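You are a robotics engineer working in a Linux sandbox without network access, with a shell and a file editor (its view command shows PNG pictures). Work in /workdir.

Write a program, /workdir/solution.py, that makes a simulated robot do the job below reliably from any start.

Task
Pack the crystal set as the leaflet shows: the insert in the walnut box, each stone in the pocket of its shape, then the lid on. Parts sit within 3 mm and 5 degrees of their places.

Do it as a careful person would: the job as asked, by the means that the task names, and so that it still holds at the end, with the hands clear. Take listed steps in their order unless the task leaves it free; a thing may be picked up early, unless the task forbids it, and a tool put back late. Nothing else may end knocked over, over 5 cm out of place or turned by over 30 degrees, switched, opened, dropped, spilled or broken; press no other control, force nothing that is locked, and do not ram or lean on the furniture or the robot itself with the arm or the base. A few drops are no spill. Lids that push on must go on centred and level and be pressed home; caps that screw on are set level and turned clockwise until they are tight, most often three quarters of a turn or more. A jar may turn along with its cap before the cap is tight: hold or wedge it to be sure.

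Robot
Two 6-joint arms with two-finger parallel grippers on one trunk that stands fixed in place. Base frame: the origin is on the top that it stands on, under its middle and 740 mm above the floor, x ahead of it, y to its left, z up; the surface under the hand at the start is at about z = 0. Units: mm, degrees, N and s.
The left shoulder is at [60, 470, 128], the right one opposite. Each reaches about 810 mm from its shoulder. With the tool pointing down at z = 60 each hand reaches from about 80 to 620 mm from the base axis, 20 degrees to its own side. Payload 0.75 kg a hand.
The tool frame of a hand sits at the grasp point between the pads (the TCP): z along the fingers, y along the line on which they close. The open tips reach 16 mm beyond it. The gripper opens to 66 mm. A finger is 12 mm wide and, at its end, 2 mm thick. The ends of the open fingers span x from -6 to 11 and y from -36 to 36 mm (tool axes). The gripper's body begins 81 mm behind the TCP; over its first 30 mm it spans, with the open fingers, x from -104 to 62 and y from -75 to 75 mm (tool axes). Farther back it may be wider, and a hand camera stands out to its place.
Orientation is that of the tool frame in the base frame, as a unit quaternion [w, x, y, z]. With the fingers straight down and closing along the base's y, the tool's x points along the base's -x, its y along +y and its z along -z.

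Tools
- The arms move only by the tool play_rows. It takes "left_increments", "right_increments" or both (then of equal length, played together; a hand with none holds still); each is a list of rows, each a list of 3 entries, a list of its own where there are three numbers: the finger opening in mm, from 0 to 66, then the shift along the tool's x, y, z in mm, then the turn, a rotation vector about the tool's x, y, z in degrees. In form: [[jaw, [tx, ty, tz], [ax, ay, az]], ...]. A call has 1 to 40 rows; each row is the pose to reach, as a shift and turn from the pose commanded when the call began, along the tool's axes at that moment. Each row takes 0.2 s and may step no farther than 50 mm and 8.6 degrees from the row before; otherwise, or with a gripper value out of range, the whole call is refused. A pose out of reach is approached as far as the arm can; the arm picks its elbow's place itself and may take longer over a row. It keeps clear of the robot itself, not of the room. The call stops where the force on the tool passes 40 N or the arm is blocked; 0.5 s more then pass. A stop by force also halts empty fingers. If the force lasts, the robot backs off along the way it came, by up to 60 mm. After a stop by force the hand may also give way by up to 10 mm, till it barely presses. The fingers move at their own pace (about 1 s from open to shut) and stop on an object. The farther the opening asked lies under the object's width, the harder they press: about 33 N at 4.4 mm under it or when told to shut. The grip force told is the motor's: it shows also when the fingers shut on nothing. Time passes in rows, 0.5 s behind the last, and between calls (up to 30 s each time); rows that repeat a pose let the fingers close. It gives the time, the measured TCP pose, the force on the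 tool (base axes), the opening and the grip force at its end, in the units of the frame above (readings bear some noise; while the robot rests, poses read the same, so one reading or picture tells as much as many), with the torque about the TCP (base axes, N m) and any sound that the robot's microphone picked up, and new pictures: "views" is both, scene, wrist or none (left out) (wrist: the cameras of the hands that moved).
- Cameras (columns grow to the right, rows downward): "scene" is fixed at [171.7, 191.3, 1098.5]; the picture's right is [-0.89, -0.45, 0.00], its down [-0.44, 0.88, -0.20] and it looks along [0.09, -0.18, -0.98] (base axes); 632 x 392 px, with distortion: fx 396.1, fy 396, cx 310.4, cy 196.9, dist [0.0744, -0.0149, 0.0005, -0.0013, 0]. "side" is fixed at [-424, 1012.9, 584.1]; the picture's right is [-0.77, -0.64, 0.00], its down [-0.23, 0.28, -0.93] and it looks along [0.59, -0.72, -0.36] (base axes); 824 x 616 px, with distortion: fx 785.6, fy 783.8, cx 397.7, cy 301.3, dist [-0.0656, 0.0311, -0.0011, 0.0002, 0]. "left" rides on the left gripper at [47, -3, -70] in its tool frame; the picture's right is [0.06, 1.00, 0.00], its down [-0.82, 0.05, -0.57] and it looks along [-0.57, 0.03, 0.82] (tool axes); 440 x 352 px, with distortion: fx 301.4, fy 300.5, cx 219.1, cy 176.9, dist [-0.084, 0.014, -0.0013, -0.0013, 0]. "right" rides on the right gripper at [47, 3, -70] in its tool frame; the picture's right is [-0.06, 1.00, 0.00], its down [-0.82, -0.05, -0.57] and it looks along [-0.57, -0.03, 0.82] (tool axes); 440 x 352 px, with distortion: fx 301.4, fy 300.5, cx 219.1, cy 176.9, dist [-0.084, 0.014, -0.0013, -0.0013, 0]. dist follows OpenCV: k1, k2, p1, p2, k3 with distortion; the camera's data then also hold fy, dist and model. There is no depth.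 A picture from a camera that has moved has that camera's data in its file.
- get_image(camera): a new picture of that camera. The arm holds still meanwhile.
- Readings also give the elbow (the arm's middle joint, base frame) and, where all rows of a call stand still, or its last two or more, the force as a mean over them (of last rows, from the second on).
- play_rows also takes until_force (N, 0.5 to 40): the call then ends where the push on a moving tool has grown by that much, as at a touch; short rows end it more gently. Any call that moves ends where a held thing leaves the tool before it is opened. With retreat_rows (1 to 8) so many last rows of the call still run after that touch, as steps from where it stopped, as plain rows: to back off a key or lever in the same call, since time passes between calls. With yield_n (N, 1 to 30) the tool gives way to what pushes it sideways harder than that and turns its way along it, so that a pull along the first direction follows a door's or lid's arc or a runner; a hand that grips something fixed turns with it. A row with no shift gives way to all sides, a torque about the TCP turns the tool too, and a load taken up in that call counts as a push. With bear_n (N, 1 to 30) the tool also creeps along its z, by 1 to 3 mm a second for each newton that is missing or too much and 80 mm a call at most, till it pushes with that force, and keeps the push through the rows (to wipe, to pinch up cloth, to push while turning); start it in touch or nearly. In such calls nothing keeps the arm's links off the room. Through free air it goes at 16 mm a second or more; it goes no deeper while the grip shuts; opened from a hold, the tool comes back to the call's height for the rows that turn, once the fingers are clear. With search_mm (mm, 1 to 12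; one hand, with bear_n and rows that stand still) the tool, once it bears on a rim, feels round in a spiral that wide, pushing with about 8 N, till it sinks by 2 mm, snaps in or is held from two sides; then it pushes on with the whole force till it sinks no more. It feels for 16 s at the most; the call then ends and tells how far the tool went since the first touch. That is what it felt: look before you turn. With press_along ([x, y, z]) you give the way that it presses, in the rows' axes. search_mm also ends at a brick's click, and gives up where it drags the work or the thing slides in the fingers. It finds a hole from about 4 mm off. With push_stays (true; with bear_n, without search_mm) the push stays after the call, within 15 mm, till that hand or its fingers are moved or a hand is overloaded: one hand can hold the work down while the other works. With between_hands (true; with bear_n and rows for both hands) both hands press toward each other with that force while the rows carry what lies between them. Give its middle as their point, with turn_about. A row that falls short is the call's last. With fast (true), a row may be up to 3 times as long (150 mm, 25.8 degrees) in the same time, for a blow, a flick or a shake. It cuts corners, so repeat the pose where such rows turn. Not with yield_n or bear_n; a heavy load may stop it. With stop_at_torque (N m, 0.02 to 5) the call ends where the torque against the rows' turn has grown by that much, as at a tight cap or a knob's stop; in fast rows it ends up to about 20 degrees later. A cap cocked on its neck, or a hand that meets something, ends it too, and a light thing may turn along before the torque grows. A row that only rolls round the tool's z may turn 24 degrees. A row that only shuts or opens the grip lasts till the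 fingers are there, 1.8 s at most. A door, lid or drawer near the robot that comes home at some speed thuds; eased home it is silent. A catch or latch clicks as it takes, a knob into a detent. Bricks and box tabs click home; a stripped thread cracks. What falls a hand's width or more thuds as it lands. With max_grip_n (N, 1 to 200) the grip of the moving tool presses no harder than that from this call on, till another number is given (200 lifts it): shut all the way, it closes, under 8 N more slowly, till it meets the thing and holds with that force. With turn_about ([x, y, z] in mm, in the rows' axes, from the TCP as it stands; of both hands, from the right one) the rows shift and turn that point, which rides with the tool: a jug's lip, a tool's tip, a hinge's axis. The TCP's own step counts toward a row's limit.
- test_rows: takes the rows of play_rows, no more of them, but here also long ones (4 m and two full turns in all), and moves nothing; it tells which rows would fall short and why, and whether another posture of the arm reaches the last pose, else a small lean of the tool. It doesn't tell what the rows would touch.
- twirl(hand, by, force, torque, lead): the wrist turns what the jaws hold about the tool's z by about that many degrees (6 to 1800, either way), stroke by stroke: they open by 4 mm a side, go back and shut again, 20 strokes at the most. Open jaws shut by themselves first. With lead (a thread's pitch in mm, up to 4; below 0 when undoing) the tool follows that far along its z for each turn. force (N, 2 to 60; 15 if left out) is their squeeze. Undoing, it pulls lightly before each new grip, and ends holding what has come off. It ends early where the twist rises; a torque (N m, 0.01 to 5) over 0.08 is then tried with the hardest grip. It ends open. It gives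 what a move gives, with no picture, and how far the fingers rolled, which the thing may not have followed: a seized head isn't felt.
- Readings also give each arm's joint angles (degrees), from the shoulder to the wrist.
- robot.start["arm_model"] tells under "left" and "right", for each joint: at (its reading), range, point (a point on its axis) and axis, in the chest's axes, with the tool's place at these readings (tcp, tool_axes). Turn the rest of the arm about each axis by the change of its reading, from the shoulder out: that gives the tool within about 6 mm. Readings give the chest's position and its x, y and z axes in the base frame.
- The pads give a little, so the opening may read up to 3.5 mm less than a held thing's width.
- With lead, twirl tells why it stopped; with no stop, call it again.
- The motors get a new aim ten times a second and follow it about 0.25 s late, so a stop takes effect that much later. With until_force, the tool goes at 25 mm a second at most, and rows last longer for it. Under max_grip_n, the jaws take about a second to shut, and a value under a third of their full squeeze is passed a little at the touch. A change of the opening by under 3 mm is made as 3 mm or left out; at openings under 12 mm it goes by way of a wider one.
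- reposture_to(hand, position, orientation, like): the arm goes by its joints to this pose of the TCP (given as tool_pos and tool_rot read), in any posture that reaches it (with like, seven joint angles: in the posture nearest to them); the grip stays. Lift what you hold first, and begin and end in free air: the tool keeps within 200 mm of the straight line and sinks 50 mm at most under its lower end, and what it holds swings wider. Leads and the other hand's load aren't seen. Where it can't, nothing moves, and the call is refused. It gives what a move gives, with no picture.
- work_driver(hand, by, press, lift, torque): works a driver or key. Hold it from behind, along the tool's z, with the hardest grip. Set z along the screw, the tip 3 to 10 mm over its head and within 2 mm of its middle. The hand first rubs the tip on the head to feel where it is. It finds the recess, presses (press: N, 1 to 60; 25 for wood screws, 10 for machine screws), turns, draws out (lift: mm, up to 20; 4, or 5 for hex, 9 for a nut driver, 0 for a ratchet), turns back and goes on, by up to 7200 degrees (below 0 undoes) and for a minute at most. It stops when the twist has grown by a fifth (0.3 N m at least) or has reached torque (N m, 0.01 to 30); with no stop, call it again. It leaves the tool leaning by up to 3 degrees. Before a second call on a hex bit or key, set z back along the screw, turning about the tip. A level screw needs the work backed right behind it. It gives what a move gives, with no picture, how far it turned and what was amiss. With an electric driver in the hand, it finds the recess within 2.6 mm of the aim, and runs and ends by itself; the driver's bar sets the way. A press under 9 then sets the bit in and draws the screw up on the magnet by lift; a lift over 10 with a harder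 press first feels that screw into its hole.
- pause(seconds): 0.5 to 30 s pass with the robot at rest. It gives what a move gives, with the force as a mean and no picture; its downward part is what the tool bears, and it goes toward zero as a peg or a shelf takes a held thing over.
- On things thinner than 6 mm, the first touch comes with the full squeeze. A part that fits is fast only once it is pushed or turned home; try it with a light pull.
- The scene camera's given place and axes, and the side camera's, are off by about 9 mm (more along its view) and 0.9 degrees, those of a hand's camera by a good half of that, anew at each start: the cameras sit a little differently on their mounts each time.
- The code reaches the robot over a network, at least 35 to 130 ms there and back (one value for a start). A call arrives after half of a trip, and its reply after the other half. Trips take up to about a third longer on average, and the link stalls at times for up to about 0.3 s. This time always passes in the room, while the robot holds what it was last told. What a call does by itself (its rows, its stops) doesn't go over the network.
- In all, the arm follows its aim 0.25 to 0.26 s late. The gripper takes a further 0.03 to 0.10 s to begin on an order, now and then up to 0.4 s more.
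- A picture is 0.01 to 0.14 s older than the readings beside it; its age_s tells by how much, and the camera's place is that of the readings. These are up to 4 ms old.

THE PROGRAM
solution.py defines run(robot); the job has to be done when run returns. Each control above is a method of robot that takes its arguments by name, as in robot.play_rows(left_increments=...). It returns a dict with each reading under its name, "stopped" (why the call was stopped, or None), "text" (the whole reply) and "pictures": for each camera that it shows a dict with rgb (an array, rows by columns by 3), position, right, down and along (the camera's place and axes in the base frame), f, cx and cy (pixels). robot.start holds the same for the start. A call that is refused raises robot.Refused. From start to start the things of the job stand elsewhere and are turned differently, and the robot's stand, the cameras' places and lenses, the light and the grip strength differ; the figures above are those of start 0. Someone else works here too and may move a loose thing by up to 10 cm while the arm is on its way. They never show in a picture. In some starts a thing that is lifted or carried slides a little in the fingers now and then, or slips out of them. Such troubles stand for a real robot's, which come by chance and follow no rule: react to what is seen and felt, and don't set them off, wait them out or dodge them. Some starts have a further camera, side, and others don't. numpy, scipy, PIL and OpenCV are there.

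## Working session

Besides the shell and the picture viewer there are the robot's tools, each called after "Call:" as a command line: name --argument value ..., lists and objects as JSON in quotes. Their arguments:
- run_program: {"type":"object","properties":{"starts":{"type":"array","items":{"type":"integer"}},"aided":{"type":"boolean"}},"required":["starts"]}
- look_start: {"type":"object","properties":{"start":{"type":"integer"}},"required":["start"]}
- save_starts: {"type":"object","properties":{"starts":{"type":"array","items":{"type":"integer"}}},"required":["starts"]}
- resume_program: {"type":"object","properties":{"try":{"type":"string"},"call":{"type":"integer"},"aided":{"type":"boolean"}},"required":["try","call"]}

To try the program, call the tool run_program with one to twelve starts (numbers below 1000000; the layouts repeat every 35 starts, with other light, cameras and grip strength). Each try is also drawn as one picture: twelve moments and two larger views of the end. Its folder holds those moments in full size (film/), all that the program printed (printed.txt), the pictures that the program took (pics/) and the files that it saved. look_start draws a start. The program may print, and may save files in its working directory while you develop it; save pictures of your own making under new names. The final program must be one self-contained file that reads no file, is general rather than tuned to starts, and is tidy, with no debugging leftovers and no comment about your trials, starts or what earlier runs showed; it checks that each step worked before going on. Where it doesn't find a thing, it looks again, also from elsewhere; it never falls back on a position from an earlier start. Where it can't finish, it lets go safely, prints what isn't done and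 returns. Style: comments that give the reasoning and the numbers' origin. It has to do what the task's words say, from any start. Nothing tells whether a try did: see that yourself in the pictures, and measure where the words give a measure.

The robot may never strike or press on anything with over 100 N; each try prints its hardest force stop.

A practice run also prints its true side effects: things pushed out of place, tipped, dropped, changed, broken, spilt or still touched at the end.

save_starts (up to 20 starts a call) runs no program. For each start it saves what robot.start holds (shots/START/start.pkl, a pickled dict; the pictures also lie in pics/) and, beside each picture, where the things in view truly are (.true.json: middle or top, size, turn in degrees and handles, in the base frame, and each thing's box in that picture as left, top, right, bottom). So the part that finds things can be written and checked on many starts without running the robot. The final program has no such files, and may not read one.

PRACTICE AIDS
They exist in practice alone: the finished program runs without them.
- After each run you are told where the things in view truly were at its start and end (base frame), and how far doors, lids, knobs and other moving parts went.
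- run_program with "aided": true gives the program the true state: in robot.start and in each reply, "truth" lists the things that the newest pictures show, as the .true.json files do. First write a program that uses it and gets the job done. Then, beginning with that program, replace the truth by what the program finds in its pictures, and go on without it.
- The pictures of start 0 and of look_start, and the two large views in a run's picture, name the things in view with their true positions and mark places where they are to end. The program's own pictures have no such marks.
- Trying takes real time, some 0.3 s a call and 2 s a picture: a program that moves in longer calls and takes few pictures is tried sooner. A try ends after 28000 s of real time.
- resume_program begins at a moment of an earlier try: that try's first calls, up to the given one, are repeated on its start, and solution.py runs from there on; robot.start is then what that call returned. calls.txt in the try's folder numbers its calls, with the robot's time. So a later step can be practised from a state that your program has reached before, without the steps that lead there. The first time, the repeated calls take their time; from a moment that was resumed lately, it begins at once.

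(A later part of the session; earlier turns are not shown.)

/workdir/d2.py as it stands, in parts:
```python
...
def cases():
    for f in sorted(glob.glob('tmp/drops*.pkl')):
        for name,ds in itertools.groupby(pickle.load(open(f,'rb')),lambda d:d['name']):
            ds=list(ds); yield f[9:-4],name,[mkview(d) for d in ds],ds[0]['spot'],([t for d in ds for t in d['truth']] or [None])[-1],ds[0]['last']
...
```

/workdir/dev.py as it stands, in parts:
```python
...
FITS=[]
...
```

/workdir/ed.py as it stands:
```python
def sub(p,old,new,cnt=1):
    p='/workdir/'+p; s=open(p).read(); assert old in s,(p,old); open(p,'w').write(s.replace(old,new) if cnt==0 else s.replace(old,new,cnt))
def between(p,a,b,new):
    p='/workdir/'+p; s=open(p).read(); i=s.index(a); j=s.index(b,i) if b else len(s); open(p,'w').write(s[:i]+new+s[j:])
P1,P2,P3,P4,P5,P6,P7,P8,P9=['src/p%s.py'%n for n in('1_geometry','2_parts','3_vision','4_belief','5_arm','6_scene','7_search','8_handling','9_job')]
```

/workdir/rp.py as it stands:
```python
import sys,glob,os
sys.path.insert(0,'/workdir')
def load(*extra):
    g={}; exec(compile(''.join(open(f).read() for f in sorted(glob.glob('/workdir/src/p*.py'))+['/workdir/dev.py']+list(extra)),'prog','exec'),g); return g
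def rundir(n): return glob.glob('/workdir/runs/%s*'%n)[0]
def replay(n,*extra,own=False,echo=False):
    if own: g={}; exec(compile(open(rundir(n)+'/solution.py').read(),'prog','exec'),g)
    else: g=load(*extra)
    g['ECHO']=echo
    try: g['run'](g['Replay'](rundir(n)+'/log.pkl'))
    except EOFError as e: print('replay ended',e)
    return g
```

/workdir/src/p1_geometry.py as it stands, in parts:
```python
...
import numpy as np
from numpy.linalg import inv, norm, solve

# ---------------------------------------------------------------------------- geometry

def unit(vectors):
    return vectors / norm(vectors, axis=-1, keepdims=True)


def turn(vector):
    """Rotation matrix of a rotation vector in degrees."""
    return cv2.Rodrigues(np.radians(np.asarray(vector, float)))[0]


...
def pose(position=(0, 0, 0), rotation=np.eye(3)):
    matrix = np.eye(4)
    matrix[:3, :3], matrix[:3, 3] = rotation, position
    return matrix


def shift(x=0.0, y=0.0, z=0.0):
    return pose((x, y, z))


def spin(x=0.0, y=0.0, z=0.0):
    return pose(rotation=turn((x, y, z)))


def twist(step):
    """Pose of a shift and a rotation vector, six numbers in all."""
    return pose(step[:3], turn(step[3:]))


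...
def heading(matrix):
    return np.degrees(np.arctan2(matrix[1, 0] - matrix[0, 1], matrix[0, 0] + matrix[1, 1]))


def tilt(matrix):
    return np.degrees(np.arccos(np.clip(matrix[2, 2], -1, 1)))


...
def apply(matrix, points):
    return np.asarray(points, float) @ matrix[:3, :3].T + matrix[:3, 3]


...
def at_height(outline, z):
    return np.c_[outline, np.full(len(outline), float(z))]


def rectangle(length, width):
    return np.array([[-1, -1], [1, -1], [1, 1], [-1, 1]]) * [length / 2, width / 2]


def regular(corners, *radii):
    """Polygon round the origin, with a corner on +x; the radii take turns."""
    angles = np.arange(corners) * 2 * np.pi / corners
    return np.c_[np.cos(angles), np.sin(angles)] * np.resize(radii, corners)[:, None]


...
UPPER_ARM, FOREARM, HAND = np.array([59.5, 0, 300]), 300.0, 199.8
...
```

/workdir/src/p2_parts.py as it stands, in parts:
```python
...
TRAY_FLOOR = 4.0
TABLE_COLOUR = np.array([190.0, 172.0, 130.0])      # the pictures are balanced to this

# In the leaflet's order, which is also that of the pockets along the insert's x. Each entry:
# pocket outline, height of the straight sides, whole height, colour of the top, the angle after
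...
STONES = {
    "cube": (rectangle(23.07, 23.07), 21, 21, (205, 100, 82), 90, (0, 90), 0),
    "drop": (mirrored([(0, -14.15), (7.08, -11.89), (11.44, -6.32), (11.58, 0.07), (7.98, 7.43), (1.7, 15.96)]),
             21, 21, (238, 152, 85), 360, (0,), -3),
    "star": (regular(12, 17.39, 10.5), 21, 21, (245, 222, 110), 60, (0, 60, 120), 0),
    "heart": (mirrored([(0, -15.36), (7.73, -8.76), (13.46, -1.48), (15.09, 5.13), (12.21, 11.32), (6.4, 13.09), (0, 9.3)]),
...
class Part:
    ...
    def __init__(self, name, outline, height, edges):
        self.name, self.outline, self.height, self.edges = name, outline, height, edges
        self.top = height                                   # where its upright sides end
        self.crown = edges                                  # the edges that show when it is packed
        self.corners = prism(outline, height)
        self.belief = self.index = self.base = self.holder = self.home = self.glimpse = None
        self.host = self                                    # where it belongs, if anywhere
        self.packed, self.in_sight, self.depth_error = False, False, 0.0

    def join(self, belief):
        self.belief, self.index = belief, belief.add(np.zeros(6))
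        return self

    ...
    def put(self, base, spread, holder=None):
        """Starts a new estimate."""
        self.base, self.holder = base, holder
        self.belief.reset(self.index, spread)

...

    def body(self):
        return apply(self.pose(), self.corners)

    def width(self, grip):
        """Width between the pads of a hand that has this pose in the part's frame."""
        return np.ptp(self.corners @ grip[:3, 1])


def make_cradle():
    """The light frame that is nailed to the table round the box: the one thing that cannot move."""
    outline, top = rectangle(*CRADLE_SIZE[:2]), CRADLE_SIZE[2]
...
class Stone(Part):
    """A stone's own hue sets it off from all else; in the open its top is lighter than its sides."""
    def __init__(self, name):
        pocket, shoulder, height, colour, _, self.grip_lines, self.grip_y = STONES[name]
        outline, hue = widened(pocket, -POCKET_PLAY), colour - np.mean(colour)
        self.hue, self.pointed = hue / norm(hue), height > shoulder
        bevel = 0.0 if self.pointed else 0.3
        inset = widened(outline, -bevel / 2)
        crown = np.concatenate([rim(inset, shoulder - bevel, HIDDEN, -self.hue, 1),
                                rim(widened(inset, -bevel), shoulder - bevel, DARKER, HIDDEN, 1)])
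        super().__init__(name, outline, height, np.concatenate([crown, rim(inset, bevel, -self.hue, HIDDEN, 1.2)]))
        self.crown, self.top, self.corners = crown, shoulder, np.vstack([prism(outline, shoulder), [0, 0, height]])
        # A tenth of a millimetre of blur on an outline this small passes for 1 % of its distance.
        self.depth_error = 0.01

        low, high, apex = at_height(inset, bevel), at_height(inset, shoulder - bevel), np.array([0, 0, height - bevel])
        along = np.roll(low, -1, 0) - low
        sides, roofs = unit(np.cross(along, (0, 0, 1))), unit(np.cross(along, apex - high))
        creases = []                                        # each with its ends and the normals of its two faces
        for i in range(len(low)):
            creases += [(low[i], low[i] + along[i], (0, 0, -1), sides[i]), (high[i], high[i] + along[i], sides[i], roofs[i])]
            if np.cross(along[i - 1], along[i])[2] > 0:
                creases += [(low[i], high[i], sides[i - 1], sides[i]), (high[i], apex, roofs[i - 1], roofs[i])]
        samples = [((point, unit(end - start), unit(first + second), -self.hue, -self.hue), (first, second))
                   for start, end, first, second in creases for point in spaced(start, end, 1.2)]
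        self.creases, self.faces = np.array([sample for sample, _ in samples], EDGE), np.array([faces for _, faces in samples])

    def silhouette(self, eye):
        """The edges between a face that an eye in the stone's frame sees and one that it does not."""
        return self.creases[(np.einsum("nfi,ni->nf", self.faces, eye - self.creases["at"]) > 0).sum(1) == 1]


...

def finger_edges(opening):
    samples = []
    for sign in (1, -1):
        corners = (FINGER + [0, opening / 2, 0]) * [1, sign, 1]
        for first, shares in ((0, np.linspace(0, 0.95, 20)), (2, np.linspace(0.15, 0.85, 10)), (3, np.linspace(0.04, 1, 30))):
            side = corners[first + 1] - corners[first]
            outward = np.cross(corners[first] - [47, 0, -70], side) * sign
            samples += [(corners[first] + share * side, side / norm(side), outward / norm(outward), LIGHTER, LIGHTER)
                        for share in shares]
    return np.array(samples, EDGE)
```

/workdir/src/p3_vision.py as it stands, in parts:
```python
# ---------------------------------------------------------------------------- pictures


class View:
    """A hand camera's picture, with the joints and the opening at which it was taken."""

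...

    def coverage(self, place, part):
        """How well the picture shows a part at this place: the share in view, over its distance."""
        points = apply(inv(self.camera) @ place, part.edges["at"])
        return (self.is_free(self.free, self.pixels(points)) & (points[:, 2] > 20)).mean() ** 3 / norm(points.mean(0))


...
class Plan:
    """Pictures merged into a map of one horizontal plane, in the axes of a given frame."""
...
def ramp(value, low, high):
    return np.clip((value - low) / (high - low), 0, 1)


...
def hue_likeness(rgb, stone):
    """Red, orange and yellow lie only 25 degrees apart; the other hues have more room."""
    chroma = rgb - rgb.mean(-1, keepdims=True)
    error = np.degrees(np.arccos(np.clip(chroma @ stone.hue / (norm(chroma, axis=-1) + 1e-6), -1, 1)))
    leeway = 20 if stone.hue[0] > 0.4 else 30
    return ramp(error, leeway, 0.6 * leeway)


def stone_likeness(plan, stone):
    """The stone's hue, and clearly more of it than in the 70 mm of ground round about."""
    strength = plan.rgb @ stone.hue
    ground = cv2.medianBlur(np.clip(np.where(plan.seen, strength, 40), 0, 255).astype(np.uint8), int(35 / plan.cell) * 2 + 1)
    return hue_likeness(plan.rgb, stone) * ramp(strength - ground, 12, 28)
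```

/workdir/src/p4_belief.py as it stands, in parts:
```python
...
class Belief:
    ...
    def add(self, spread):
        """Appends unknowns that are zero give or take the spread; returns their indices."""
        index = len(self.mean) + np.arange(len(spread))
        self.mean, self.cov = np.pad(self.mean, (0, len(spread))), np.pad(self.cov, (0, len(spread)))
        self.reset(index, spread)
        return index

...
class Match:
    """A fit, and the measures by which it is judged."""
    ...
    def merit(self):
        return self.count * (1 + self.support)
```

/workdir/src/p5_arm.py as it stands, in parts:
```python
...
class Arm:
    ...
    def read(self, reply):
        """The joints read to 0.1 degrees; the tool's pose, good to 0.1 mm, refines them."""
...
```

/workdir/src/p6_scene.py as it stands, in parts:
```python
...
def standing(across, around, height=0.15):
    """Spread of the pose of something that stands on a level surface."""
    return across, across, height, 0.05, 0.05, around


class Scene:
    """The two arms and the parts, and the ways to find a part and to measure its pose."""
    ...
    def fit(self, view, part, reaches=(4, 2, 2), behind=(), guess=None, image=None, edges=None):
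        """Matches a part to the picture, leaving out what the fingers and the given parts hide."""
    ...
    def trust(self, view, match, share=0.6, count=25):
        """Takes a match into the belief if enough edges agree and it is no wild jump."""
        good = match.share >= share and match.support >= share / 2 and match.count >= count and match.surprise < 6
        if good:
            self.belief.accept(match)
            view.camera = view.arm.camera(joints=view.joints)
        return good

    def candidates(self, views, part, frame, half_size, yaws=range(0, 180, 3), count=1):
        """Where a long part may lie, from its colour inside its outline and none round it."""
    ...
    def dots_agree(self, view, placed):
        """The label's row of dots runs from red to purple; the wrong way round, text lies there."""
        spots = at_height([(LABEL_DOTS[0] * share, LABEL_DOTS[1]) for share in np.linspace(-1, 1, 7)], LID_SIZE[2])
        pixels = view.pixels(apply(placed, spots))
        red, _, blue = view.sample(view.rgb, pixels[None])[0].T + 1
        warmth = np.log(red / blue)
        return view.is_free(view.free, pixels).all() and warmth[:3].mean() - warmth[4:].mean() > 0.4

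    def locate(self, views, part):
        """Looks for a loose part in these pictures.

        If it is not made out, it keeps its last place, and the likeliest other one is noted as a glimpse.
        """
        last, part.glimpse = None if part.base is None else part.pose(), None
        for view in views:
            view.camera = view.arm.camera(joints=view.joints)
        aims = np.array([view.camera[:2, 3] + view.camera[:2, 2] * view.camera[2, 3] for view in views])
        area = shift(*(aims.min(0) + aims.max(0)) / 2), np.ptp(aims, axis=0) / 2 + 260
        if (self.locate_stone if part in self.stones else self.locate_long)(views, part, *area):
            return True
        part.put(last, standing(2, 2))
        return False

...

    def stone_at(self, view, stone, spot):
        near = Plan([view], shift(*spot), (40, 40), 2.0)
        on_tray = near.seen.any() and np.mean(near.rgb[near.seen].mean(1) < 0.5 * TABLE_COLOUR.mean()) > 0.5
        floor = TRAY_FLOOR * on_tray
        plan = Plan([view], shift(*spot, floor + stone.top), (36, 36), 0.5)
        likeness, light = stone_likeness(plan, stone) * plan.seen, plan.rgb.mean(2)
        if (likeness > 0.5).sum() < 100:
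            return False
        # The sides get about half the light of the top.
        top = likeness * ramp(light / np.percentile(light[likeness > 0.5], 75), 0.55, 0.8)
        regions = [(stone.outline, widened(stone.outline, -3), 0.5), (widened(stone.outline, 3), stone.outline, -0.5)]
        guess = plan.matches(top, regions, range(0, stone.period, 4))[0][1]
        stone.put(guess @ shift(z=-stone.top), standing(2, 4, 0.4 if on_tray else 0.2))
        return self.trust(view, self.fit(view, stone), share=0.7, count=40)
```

View /workdir/tmp/a.png

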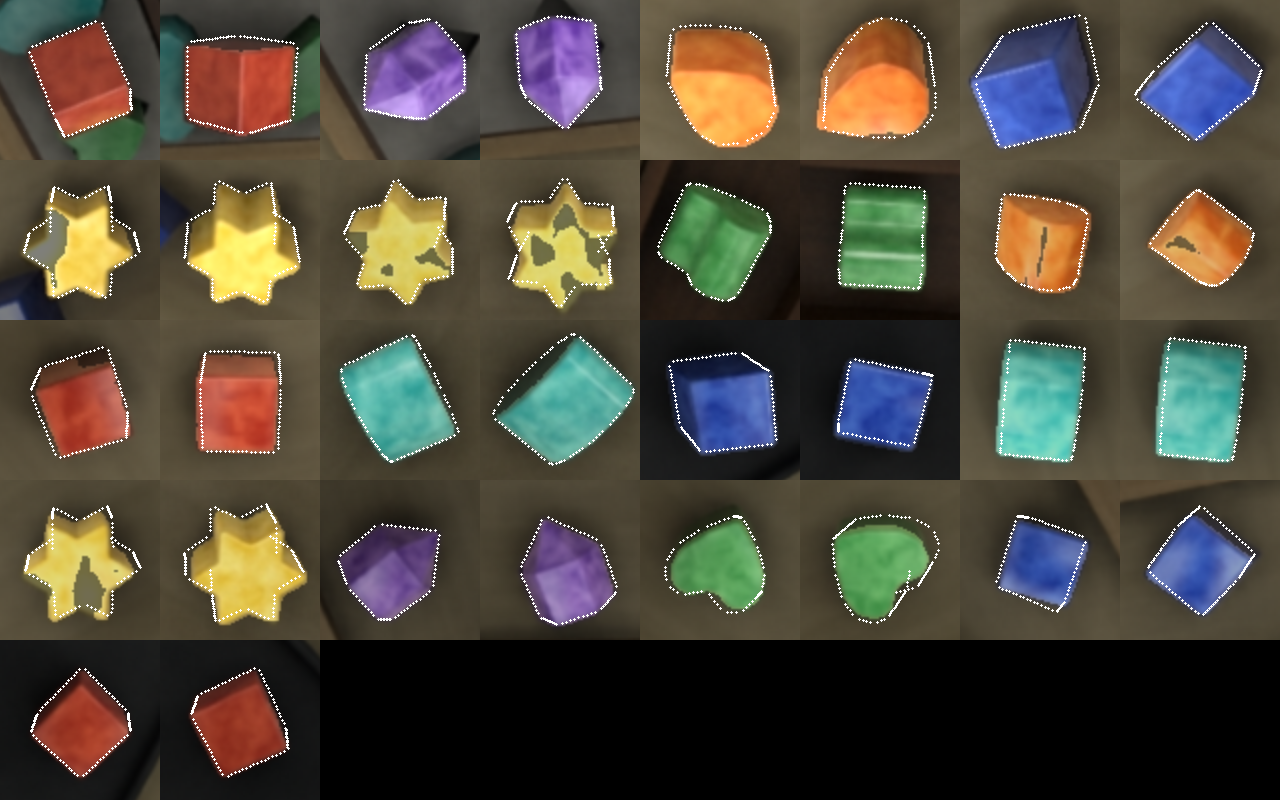

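```bash
cd /workdir
python - <<'E'
from ed import *
# ---- geometry
sub(P1,"from numpy.linalg import inv, norm, solve\n","from numpy.linalg import inv, norm, solve\nfrom scipy.spatial.transform import Rotation\n")
# ---- parts
sub(P2,"TABLE_COLOUR = np.array([190.0, 172.0, 130.0])      # the pictures are balanced to this\n",
"TABLE_COLOUR = np.array([190.0, 172.0, 130.0])      # the pictures are balanced to this\nWALNUT_COLOUR = np.array([88.0, 62.0, 46.0])\n")
sub(P2,"self.belief = self.index = self.base = self.holder = self.home = self.glimpse = None","self.belief = self.index = self.base = self.holder = self.home = None")
sub(P2,"self.packed, self.in_sight, self.depth_error = False, False, 0.0","self.packed, self.in_sight, self.presses, self.depth_error = False, False, 0, 0.0")
sub(P2,'''    def body(self):
        return apply(self.pose(), self.corners)
''','''    def body(self):
        return apply(self.pose(), self.corners)

    def middle(self):
        return apply(self.pose(), (0, 0, self.top / 2))

    def resting(self, place, z):
        """This pose, raised or lowered till the lowest corner is at z."""
        return shift(z=z - apply(place, self.corners)[:, 2].min()) @ place
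''')
sub(P2,'''        self.hue, self.pointed = hue / norm(hue), height > shoulder
''','''        self.colour, self.hue, self.pointed = np.array(colour), unit(hue), height > shoulder
        # Any end of a prism will do as its top, and any face of the cube; this bounds their tilt.
        self.most_tilt = 180 if self.pointed else 55 if name == "cube" else 90
''')
sub(P2,'''def finger_edges(opening):''','''def hand_above(opening):
    """The rest of each finger; then the gripper's body, as described, with its camera and wrist."""
    root = np.array([(14, 14, -12), (-12, 14, -12), (-12, 0, -12), (14, 0, -12), (18, 28, -40), (-22, 28, -40)])
    body = [at_height(rectangle(166, 150) - (21, 0), -81), [(64, -22, -58), (64, 22, -58)], at_height(rectangle(70, 70), -HAND)]
    return [(root + [0, opening / 2, 0]) * [1, sign, 1] for sign in (1, -1)] + [np.vstack(body)]


def finger_edges(opening):''')
# ---- vision
sub(P3,'''    def coverage(self, place, part):''','''    def tangents(self, mask, spot):
        """Outward normals of the planes through the camera that touch a stone-sized patch near the spot."""
        mask = cv2.morphologyEx((mask * self.free).astype(np.uint8), cv2.MORPH_OPEN, np.ones((3, 3)))
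        _, labels, stats, middles = cv2.connectedComponentsWithStats(mask)
        point = apply(inv(self.camera), spot)
        scale = self.focal[0] / point[2]
        # From any side a stone covers 400 to 1000 square millimetres.
        areas = stats[:, cv2.CC_STAT_AREA] / scale ** 2
        merits = areas * (areas < 1300) * np.exp(-(norm(middles - self.pixels(point), axis=1) / scale / 40) ** 2)
        if not merits.max() > 80:
            return None
        pixels = (np.argwhere(labels == merits.argmax())[:, None, ::-1] - self.centre) / self.focal
        rays = cv2.undistortPoints(pixels, np.eye(3), np.array(self.lens))[:, 0]
        return unit(np.c_[WAYS, -(rays @ WAYS.T).max(0)]) @ self.camera[:3, :3].T

    def coverage(self, place, part):''')
sub(P3,'''# ---------------------------------------------------------------------------- pictures

''','''# ---------------------------------------------------------------------------- pictures

WAYS = regular(24, 1)       # directions in a picture in which a silhouette's extent is taken

''')
between(P3,"def stone_likeness(plan, stone):",None,'''def stone_likeness(plan, stone):
    """The stone's hue, and clearly more of it than in the 70 mm of ground round about."""
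    strength = plan.rgb @ stone.hue
    ground = cv2.medianBlur(np.clip(np.where(plan.seen, strength, 40), 0, 255).astype(np.uint8), int(35 / plan.cell) * 2 + 1)
    return hue_likeness(plan.rgb, stone) * ramp(strength - ground, 12, 28)


def stone_mask(rgb, stone):
    """Lit or in shade, a stone is more saturated in its hue than table, walnut and greys are."""
    def saturation(colour):
        return colour @ stone.hue / (colour.mean(-1) + 5)

    ground = max(saturation(TABLE_COLOUR), saturation(WALNUT_COLOUR), 0)
    return (hue_likeness(rgb, stone) > 0) & (saturation(rgb) > 0.7 * ground + 0.3 * saturation(stone.colour))


def poses_within(stone, views, tangents, count=40):
    """Poses in which a stone best fills its silhouettes, whichever way up it lies."""
    normals = np.vstack(tangents)
    offsets = np.concatenate([planes @ view.camera[:3, 3] for view, planes in zip(views, tangents)])
    # For a given turn the rest is linear: the place, each camera's sideways error, and the blur.
    design = np.c_[normals, np.kron(np.eye(len(views)), 0.5 * WAYS), np.full(len(normals), 0.2)]
    solver = solve(design.T @ design + 0.1 * np.diag(np.arange(design.shape[1]) > 2), design.T)

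    def place(turns):
        rests = offsets - (normals @ turns @ stone.corners.T).max(-1)
        fits = rests @ solver.T
        for _ in range(3):                                  # sheen or a neighbour may cut a patch short
            fits += np.clip(rests - fits @ design.T, -0.7, 0.7) @ solver.T
        return np.log1p(((rests - fits @ design.T) / 0.5) ** 2).mean(-1), fits[..., :3]

    chance = np.random.default_rng(0)
    turns = Rotation.from_quat(chance.normal(size=(8000, 4))).as_matrix()
    turns = turns[turns[:, 2, 2] > np.cos(np.radians(stone.most_tilt))]
    turns = turns[np.argsort(place(turns)[0])[:count]]
    for spread in (6, 4, 2, 1):
        tries = Rotation.from_rotvec(np.vstack([np.zeros(3), chance.normal(0, np.radians(spread), (24, 3))])).as_matrix()
        turns = np.array([(tries @ one)[place(tries @ one)[0].argmin()] for one in turns])
    return [pose(position, one) for position, one in zip(place(turns)[1], turns)]
''')
# ---- scene
between(P6,"    def locate(self, views, part):","    def stone_at(",'''    def glimpses(self, views, part, lift=0):
        """Poses at which a part's colour shows in these pictures, the likeliest first."""
        for view in views:
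            view.camera = view.arm.camera(joints=view.joints)
        aims = np.array([view.camera[:2, 3] + view.camera[:2, 2] * view.camera[2, 3] for view in views])
        frame, half_size = shift(*(aims.min(0) + aims.max(0)) / 2, lift), np.ptp(aims, axis=0) / 2 + 260
        if part not in self.stones:
            return [place for score, place in self.candidates(views, part, frame, half_size, count=3) if score > 0.3]
        plan = Plan(views, frame @ shift(z=part.top), half_size, 2.0)
        blob = [(regular(16, 10), None, 0.7), (regular(16, 36), regular(16, 28), -0.3)]
        matches = plan.matches(stone_likeness(plan, part), blob, [0], count=6, apart=30)
        return [place @ shift(z=-part.top) for score, place in matches if score > 0.45]

    def locate(self, views, part):
        """Looks for a loose part in these pictures; if it is not made out, it keeps its last place."""
        last = None if part.base is None else part.pose()
        # A long part that has fallen may lie on the box or on the stones.
        for lift in (0,) if part in self.stones else (0, 20, 40):
            for guess in self.glimpses(views, part, lift):
                for view in sorted(views, key=lambda view: -view.coverage(guess, part))[:2]:
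                    if self.stone_at(view, part, guess[:2, 3]) if part in self.stones else self.long_part_at(view, part, guess):
                        return True
        part.put(last, standing(2, 2))
        return False

    def long_part_at(self, view, part, guess):
        """Fits the insert or the lid both ways round: lying flat on the table, or propped up askew."""
        top, ways = shift(z=part.height), []
        for base in (guess, guess @ spin(z=180)):
            starts = [(base @ top @ spin(x=roll) @ inv(top), (10, 10, 12, 10, 6, 3), 1.0) for roll in (0, -20, 20)]
            starts += [(base, standing(10, 3), 1.1)] * bool(guess[2, 3] < 1)
            fits = []
            for start, spread, favour in starts:
                part.put(start, spread)
                match = max((self.fit(view, part, (reach, 6, 4, 2, 2)) for reach in (5, 14)), key=Match.merit)
                if part is self.insert or self.dots_agree(view, match.placed):
                    fits.append((favour * match.merit(), start, match))
            ways += sorted(fits, key=lambda fit: fit[0])[-1:]
        ways.sort(key=lambda fit: -fit[0])
        if not ways or (len(ways) == 2 and ways[0][0] < 1.15 * ways[1][0]):
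            return False
        _, part.base, match = ways[0]
        return self.trust(view, match, share=0.65, count=100)

''')
sub(P6,'''    def stone_at(self, view, stone, spot):
''','''    def stone_at(self, view, stone, spot):
        """Fits a stone that stands upright on table or tray; its top's outline gives its turn."""
''')
s=open(P6).read().rstrip('\n')+'''

    def fallen_stone_at(self, views, stone, spot):
        """Fits a stone in any pose: its patches of colour propose poses, and its edges choose."""
        shown = [(view, view.tangents(stone_mask(view.rgb, stone), spot)) for view in views]
        shown = [(view, planes) for view, planes in shown if planes is not None]
        if len(shown) < 2:
            return False
        last, rated = None if stone.base is None else stone.pose(), []
        for place in poses_within(stone, *zip(*shown)):
            stone.put(place, (3, 3, 3, 3, 3, 3))
            shares = [self.fit(view, stone, edges=stone.silhouette(apply(inv(place), view.camera[:3, 3]))).share for view, _ in shown]
            rated.append((np.mean(shares), place))
        share, place = max(rated, key=lambda entry: entry[0])
        stone.put(place if share > 0.6 else last, (2, 2, 2.5, 4, 4, 4))
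        return share > 0.6
'''
open(P6,'w').write(s)
E
cat > d4.py <<'E'
from d2 import *
class FA:
    def __init__(s,b,v):
        s.belief=b; s.unknowns=b.add((1,1,.7,.2,.2,.2)); s.cam=v.camera; s.balance=v.arm.balance; s.side='f'
    def camera(s,state=None,joints=None): return s.cam@twist((s.belief.mean if state is None else state)[s.unknowns])
start=pickle.load(open('shots/0/start.pkl','rb'))
class R: pass
R.start=start
def scene(views):
    sc=Scene(R)
    for v in views: v.arm=FA(sc.belief,v)
    return sc
if __name__=='__main__':
  for run,name,views,spot,t,last in cases():
    if name not in sys.argv[1:] and not (name in STONES and 'stones' in sys.argv): continue
    sc=scene(views); st=[p for p in sc.parts if p.name==name][0]; t0=time.time(); line=''
    if name in STONES:
      for sel in ([0,1,2,3],[0,1,2],[1,2,3]):
        FITS.clear(); ok=sc.fallen_stone_at([views[i] for i in sel],st,spot); sh=np.array([m.share for m in FITS]).reshape(40,-1)
        P=st.pose() if ok else np.eye(4); mid=apply(P,(0,0,st.height/2))
        line+=f' | s{sh.mean(1).max():.2f} e{norm(mid-t["centre"]):.1f} t{tilt(P):3.0f} a{np.degrees(np.arctan2(P[1,2],P[0,2])):4.0f}'
      line+=' flat '+''.join('01'[int(sc.locate([v],st))] for v in views)+' glimpses '+''.join(str(len(sc.glimpses([v],st))) for v in views)
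    else:
      line=f" {t['yaw']}"
      for v in views:
        ok=sc.locate([v],st); P=st.pose() if ok else np.eye(4); mid=apply(P,(0,0,st.height/2))
        line+=f' | {mid-t["centre"]} t{tilt(P):3.0f} y{heading(P):4.0f}' if ok else ' | no'
    print(run[4:],name[:5],t['tilt'],line,round(time.time()-t0,1))
E
python d4.py stones lid insert
```

```text
start8 cube 46  | s1.00 e5.9 t 46 a  97 | s1.00 e6.7 t 44 a-105 | s1.00 e5.6 t 46 a-107 flat 00000 glimpses 11111 2.5
start8 ameth 55  | s0.95 e6.0 t 50 a  -2 | s0.96 e5.9 t 53 a  -0 | s0.95 e6.2 t 52 a  -0 flat 00000 glimpses 11111 2.4
start8 drop 0  | s0.98 e8.4 t 13 a 150 | s0.98 e6.9 t 10 a 144 | s0.97 e5.4 t  7 a 153 flat 1111 glimpses 2111 2.5
start8 diamo 90  | s0.99 e4.2 t 89 a -16 | s0.99 e3.8 t 89 a -16 | s0.98 e6.3 t 92 a 165 flat 0000 glimpses 1111 2.3
start8 star 0  | s0.83 e5.0 t  2 a   1 | s0.84 e4.9 t  1 a -68 | s0.94 e9.7 t  1 a  36 flat 1111 glimpses 1111 2.3
start8 lid 24  -66.0 | [ 6.12 -2.14 -1.24] t 24 y -66 | [ 6.23 -1.53 -0.76] t 21 y -66 | [ 6.1  -1.79 -0.57] t 23 y -66 | [ 6.55 -1.21 -0.69] t 23 y -66 | [ 6.08 -1.22 -1.3 ] t 24 y -66 1.4
start12 star 180  | s0.92 e3.1 t  2 a-117 | s0.93 e4.2 t  2 a-104 | s0.91 e3.4 t  2 a -93 flat 11111 glimpses 11111 2.5
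start12 heart 90  | s0.95 e2.1 t 92 a -90 | s0.98 e3.2 t 89 a -91 | s0.90 e2.8 t 88 a  90 flat 00000 glimpses 11111 3.0
start12 drop 90  | s1.00 e2.6 t 90 a  22 | s1.00 e4.1 t 89 a  22 | s1.00 e3.9 t 88 a  20 flat 0000 glimpses 1111 2.8
start12 cube 90  | s0.96 e4.8 t  2 a -50 | s0.92 e5.0 t  6 a  -8 | s0.98 e6.4 t  2 a -41 flat 11111 glimpses 11111 2.5
start12 oval 90  | s0.99 e2.4 t 86 a-120 | s0.98 e3.0 t 90 a-120 | s1.00 e3.1 t 88 a-119 flat 00000 glimpses 11111 2.8
start12 diamo 90  | s0.99 e5.0 t 89 a  57 | s0.99 e5.9 t 86 a  57 | s0.99 e4.4 t 91 a  58 flat 00000 glimpses 11111 2.6
start12 inser 7  -79.0 | [ 0.17  1.15 -0.75] t  7 y -79 | [-0.03  0.86 -0.98] t  7 y -79 | [ 0.32  1.09 -0.88] t  7 y -79 | [ 0.25  1.25 -0.56] t  7 y -79 | no 5.6
start12 lid 22  -78.0 | [-0.45  1.14  0.28] t 21 y -78 | [0.18 1.26 0.48] t 21 y -78 | [-0.63  1.64  0.35] t 22 y -78 | [-0.72  1.13  0.32] t 22 y -78 2.0
start9 oval 90  | s0.98 e3.0 t 90 a 162 | s1.00 e6.6 t 91 a 162 | s1.00 e3.1 t 79 a 163 flat 00000 glimpses 11111 2.6
start9 star 180  | s0.92 e2.5 t  4 a-148 | s0.94 e5.3 t  0 a -83 | s0.93 e4.2 t  4 a-143 flat 1111 glimpses 1111 2.3
start9 ameth 90  | s0.99 e3.8 t 82 a-160 | s0.98 e3.5 t 85 a-161 | s0.97 e4.0 t 87 a-160 flat 00000 glimpses 11111 2.2
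start9 heart 0  | s0.80 e1.3 t  9 a-102 | s0.84 e2.8 t  9 a-108 | s0.89 e1.2 t  6 a -87 flat 11111 glimpses 11111 2.8
start9 diamo 90  | s0.97 e3.8 t 88 a 130 | s1.00 e5.3 t 88 a -50 | s0.96 e2.8 t 88 a 130 flat 00000 glimpses 11111 2.6
start9 cube 90  | s0.91 e6.2 t  3 a -73 | s0.99 e5.8 t  2 a-108 | s0.89 e7.1 t  4 a -83 flat 1111 glimpses 1111 2.3
start9 inser 7  -74.0 | [-3.37 -0.45 -0.43] t  7 y -73 | [-3.93 -0.66 -0.03] t  7 y -73 | [-3.29 -0.13 -0.22] t  7 y -73 | [-3.36 -0.27  0.63] t  7 y -73 | [-1.33  0.66  0.77] t  7 y -73 2.4
start9 lid 9  -69.0 | [-4.37 -0.21 -2.1 ] t  9 y -68 | [-4.71 -0.75 -0.65] t  9 y -68 | [-3.6   0.86 -1.  ] t  9 y -68 | [-5.34 -0.32  0.02] t  9 y -68 | [-0.76  1.53 -0.06] t  9 y -68 1.6
```

```bash
cd /workdir && python - <<'E'
from ed import *
between(P6,"            shares = [self.fit(view, stone, edges=",None,'''            fits = [self.fit(view, stone, edges=stone.silhouette(apply(inv(place), view.camera[:3, 3]))) for view, _ in shown]
            rated.append((np.mean([match.share - 0.03 * match.surprise for match in fits]), place))
        rating, place = max(rated, key=lambda entry: entry[0])
        stone.put(place if rating > 0.7 else last, (2, 2, 2.5, 4, 4, 4))
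        return rating > 0.7
''')
E
cat > d5.py <<'E'
from d4 import *
for run,name,views,spot,t,last in list(cases())[::2]:
    if name not in STONES: continue
    sc=scene(views); line=''
    for st in sc.stones:
        keep=STONES[st.name]; STONES[st.name]=keep[:3]+(STONES[name][3],)+keep[4:]
        s2=Stone(st.name).join(sc.belief); STONES[st.name]=keep
        FITS.clear(); ok=sc.fallen_stone_at(views[:4],s2,spot); sh=np.array([m.share-.03*m.surprise for m in FITS]).reshape(40,-1)
        line+=f' {st.name[:4]} {sh.mean(1).max():.2f}'+('*t%d'%tilt(s2.pose()) if st.name==name else '')
    print(name[:5],t['tilt'],line)
E
python d5.py; python - <<'E'
import pickle,cv2,numpy as np
L=pickle.load(open('/workdir/runs/018_start12/log.pkl','rb'))
ims=[r['pictures']['right']['rgb'] for n,k,r in L[1:16] if r.get('pictures') and 'right' in r['pictures']][-4:]
cv2.imwrite('/workdir/tmp/a.png',np.hstack(ims[1:])[:,:,::-1])
E
```

```text
cube 46  cube 0.98*t46 drop 0.75 star 0.51 hear 0.70 oval 0.61 diam 0.61 amet 0.44
drop 0  cube 0.33 drop 0.96*t1 star 0.20 hear 0.51 oval 0.37 diam 0.47 amet 0.35
star 0  cube 0.30 drop 0.43 star 0.79*t1 hear 0.32 oval 0.52 diam 0.47 amet 0.47
star 180  cube 0.41 drop 0.47 star 0.87*t1 hear 0.41 oval 0.52 diam 0.43 amet 0.38
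drop 90  cube 0.75 drop 0.97*t89 star 0.43 hear 0.69 oval 0.71 diam 0.71 amet 0.51
oval 90  cube 0.65 drop 0.62 star 0.55 hear 0.62 oval 0.95*t88 diam 0.77 amet 0.28
oval 90  cube 0.79 drop 0.77 star 0.64 hear 0.73 oval 0.92*t90 diam 0.70 amet 0.25
ameth 90  cube 0.49 drop 0.44 star 0.32 hear 0.48 oval 0.50 diam 0.56 amet 0.95*t85
diamo 90  cube 0.75 drop 0.80 star 0.43 hear 0.56 oval 0.78 diam 0.92*t90 amet 0.35
```

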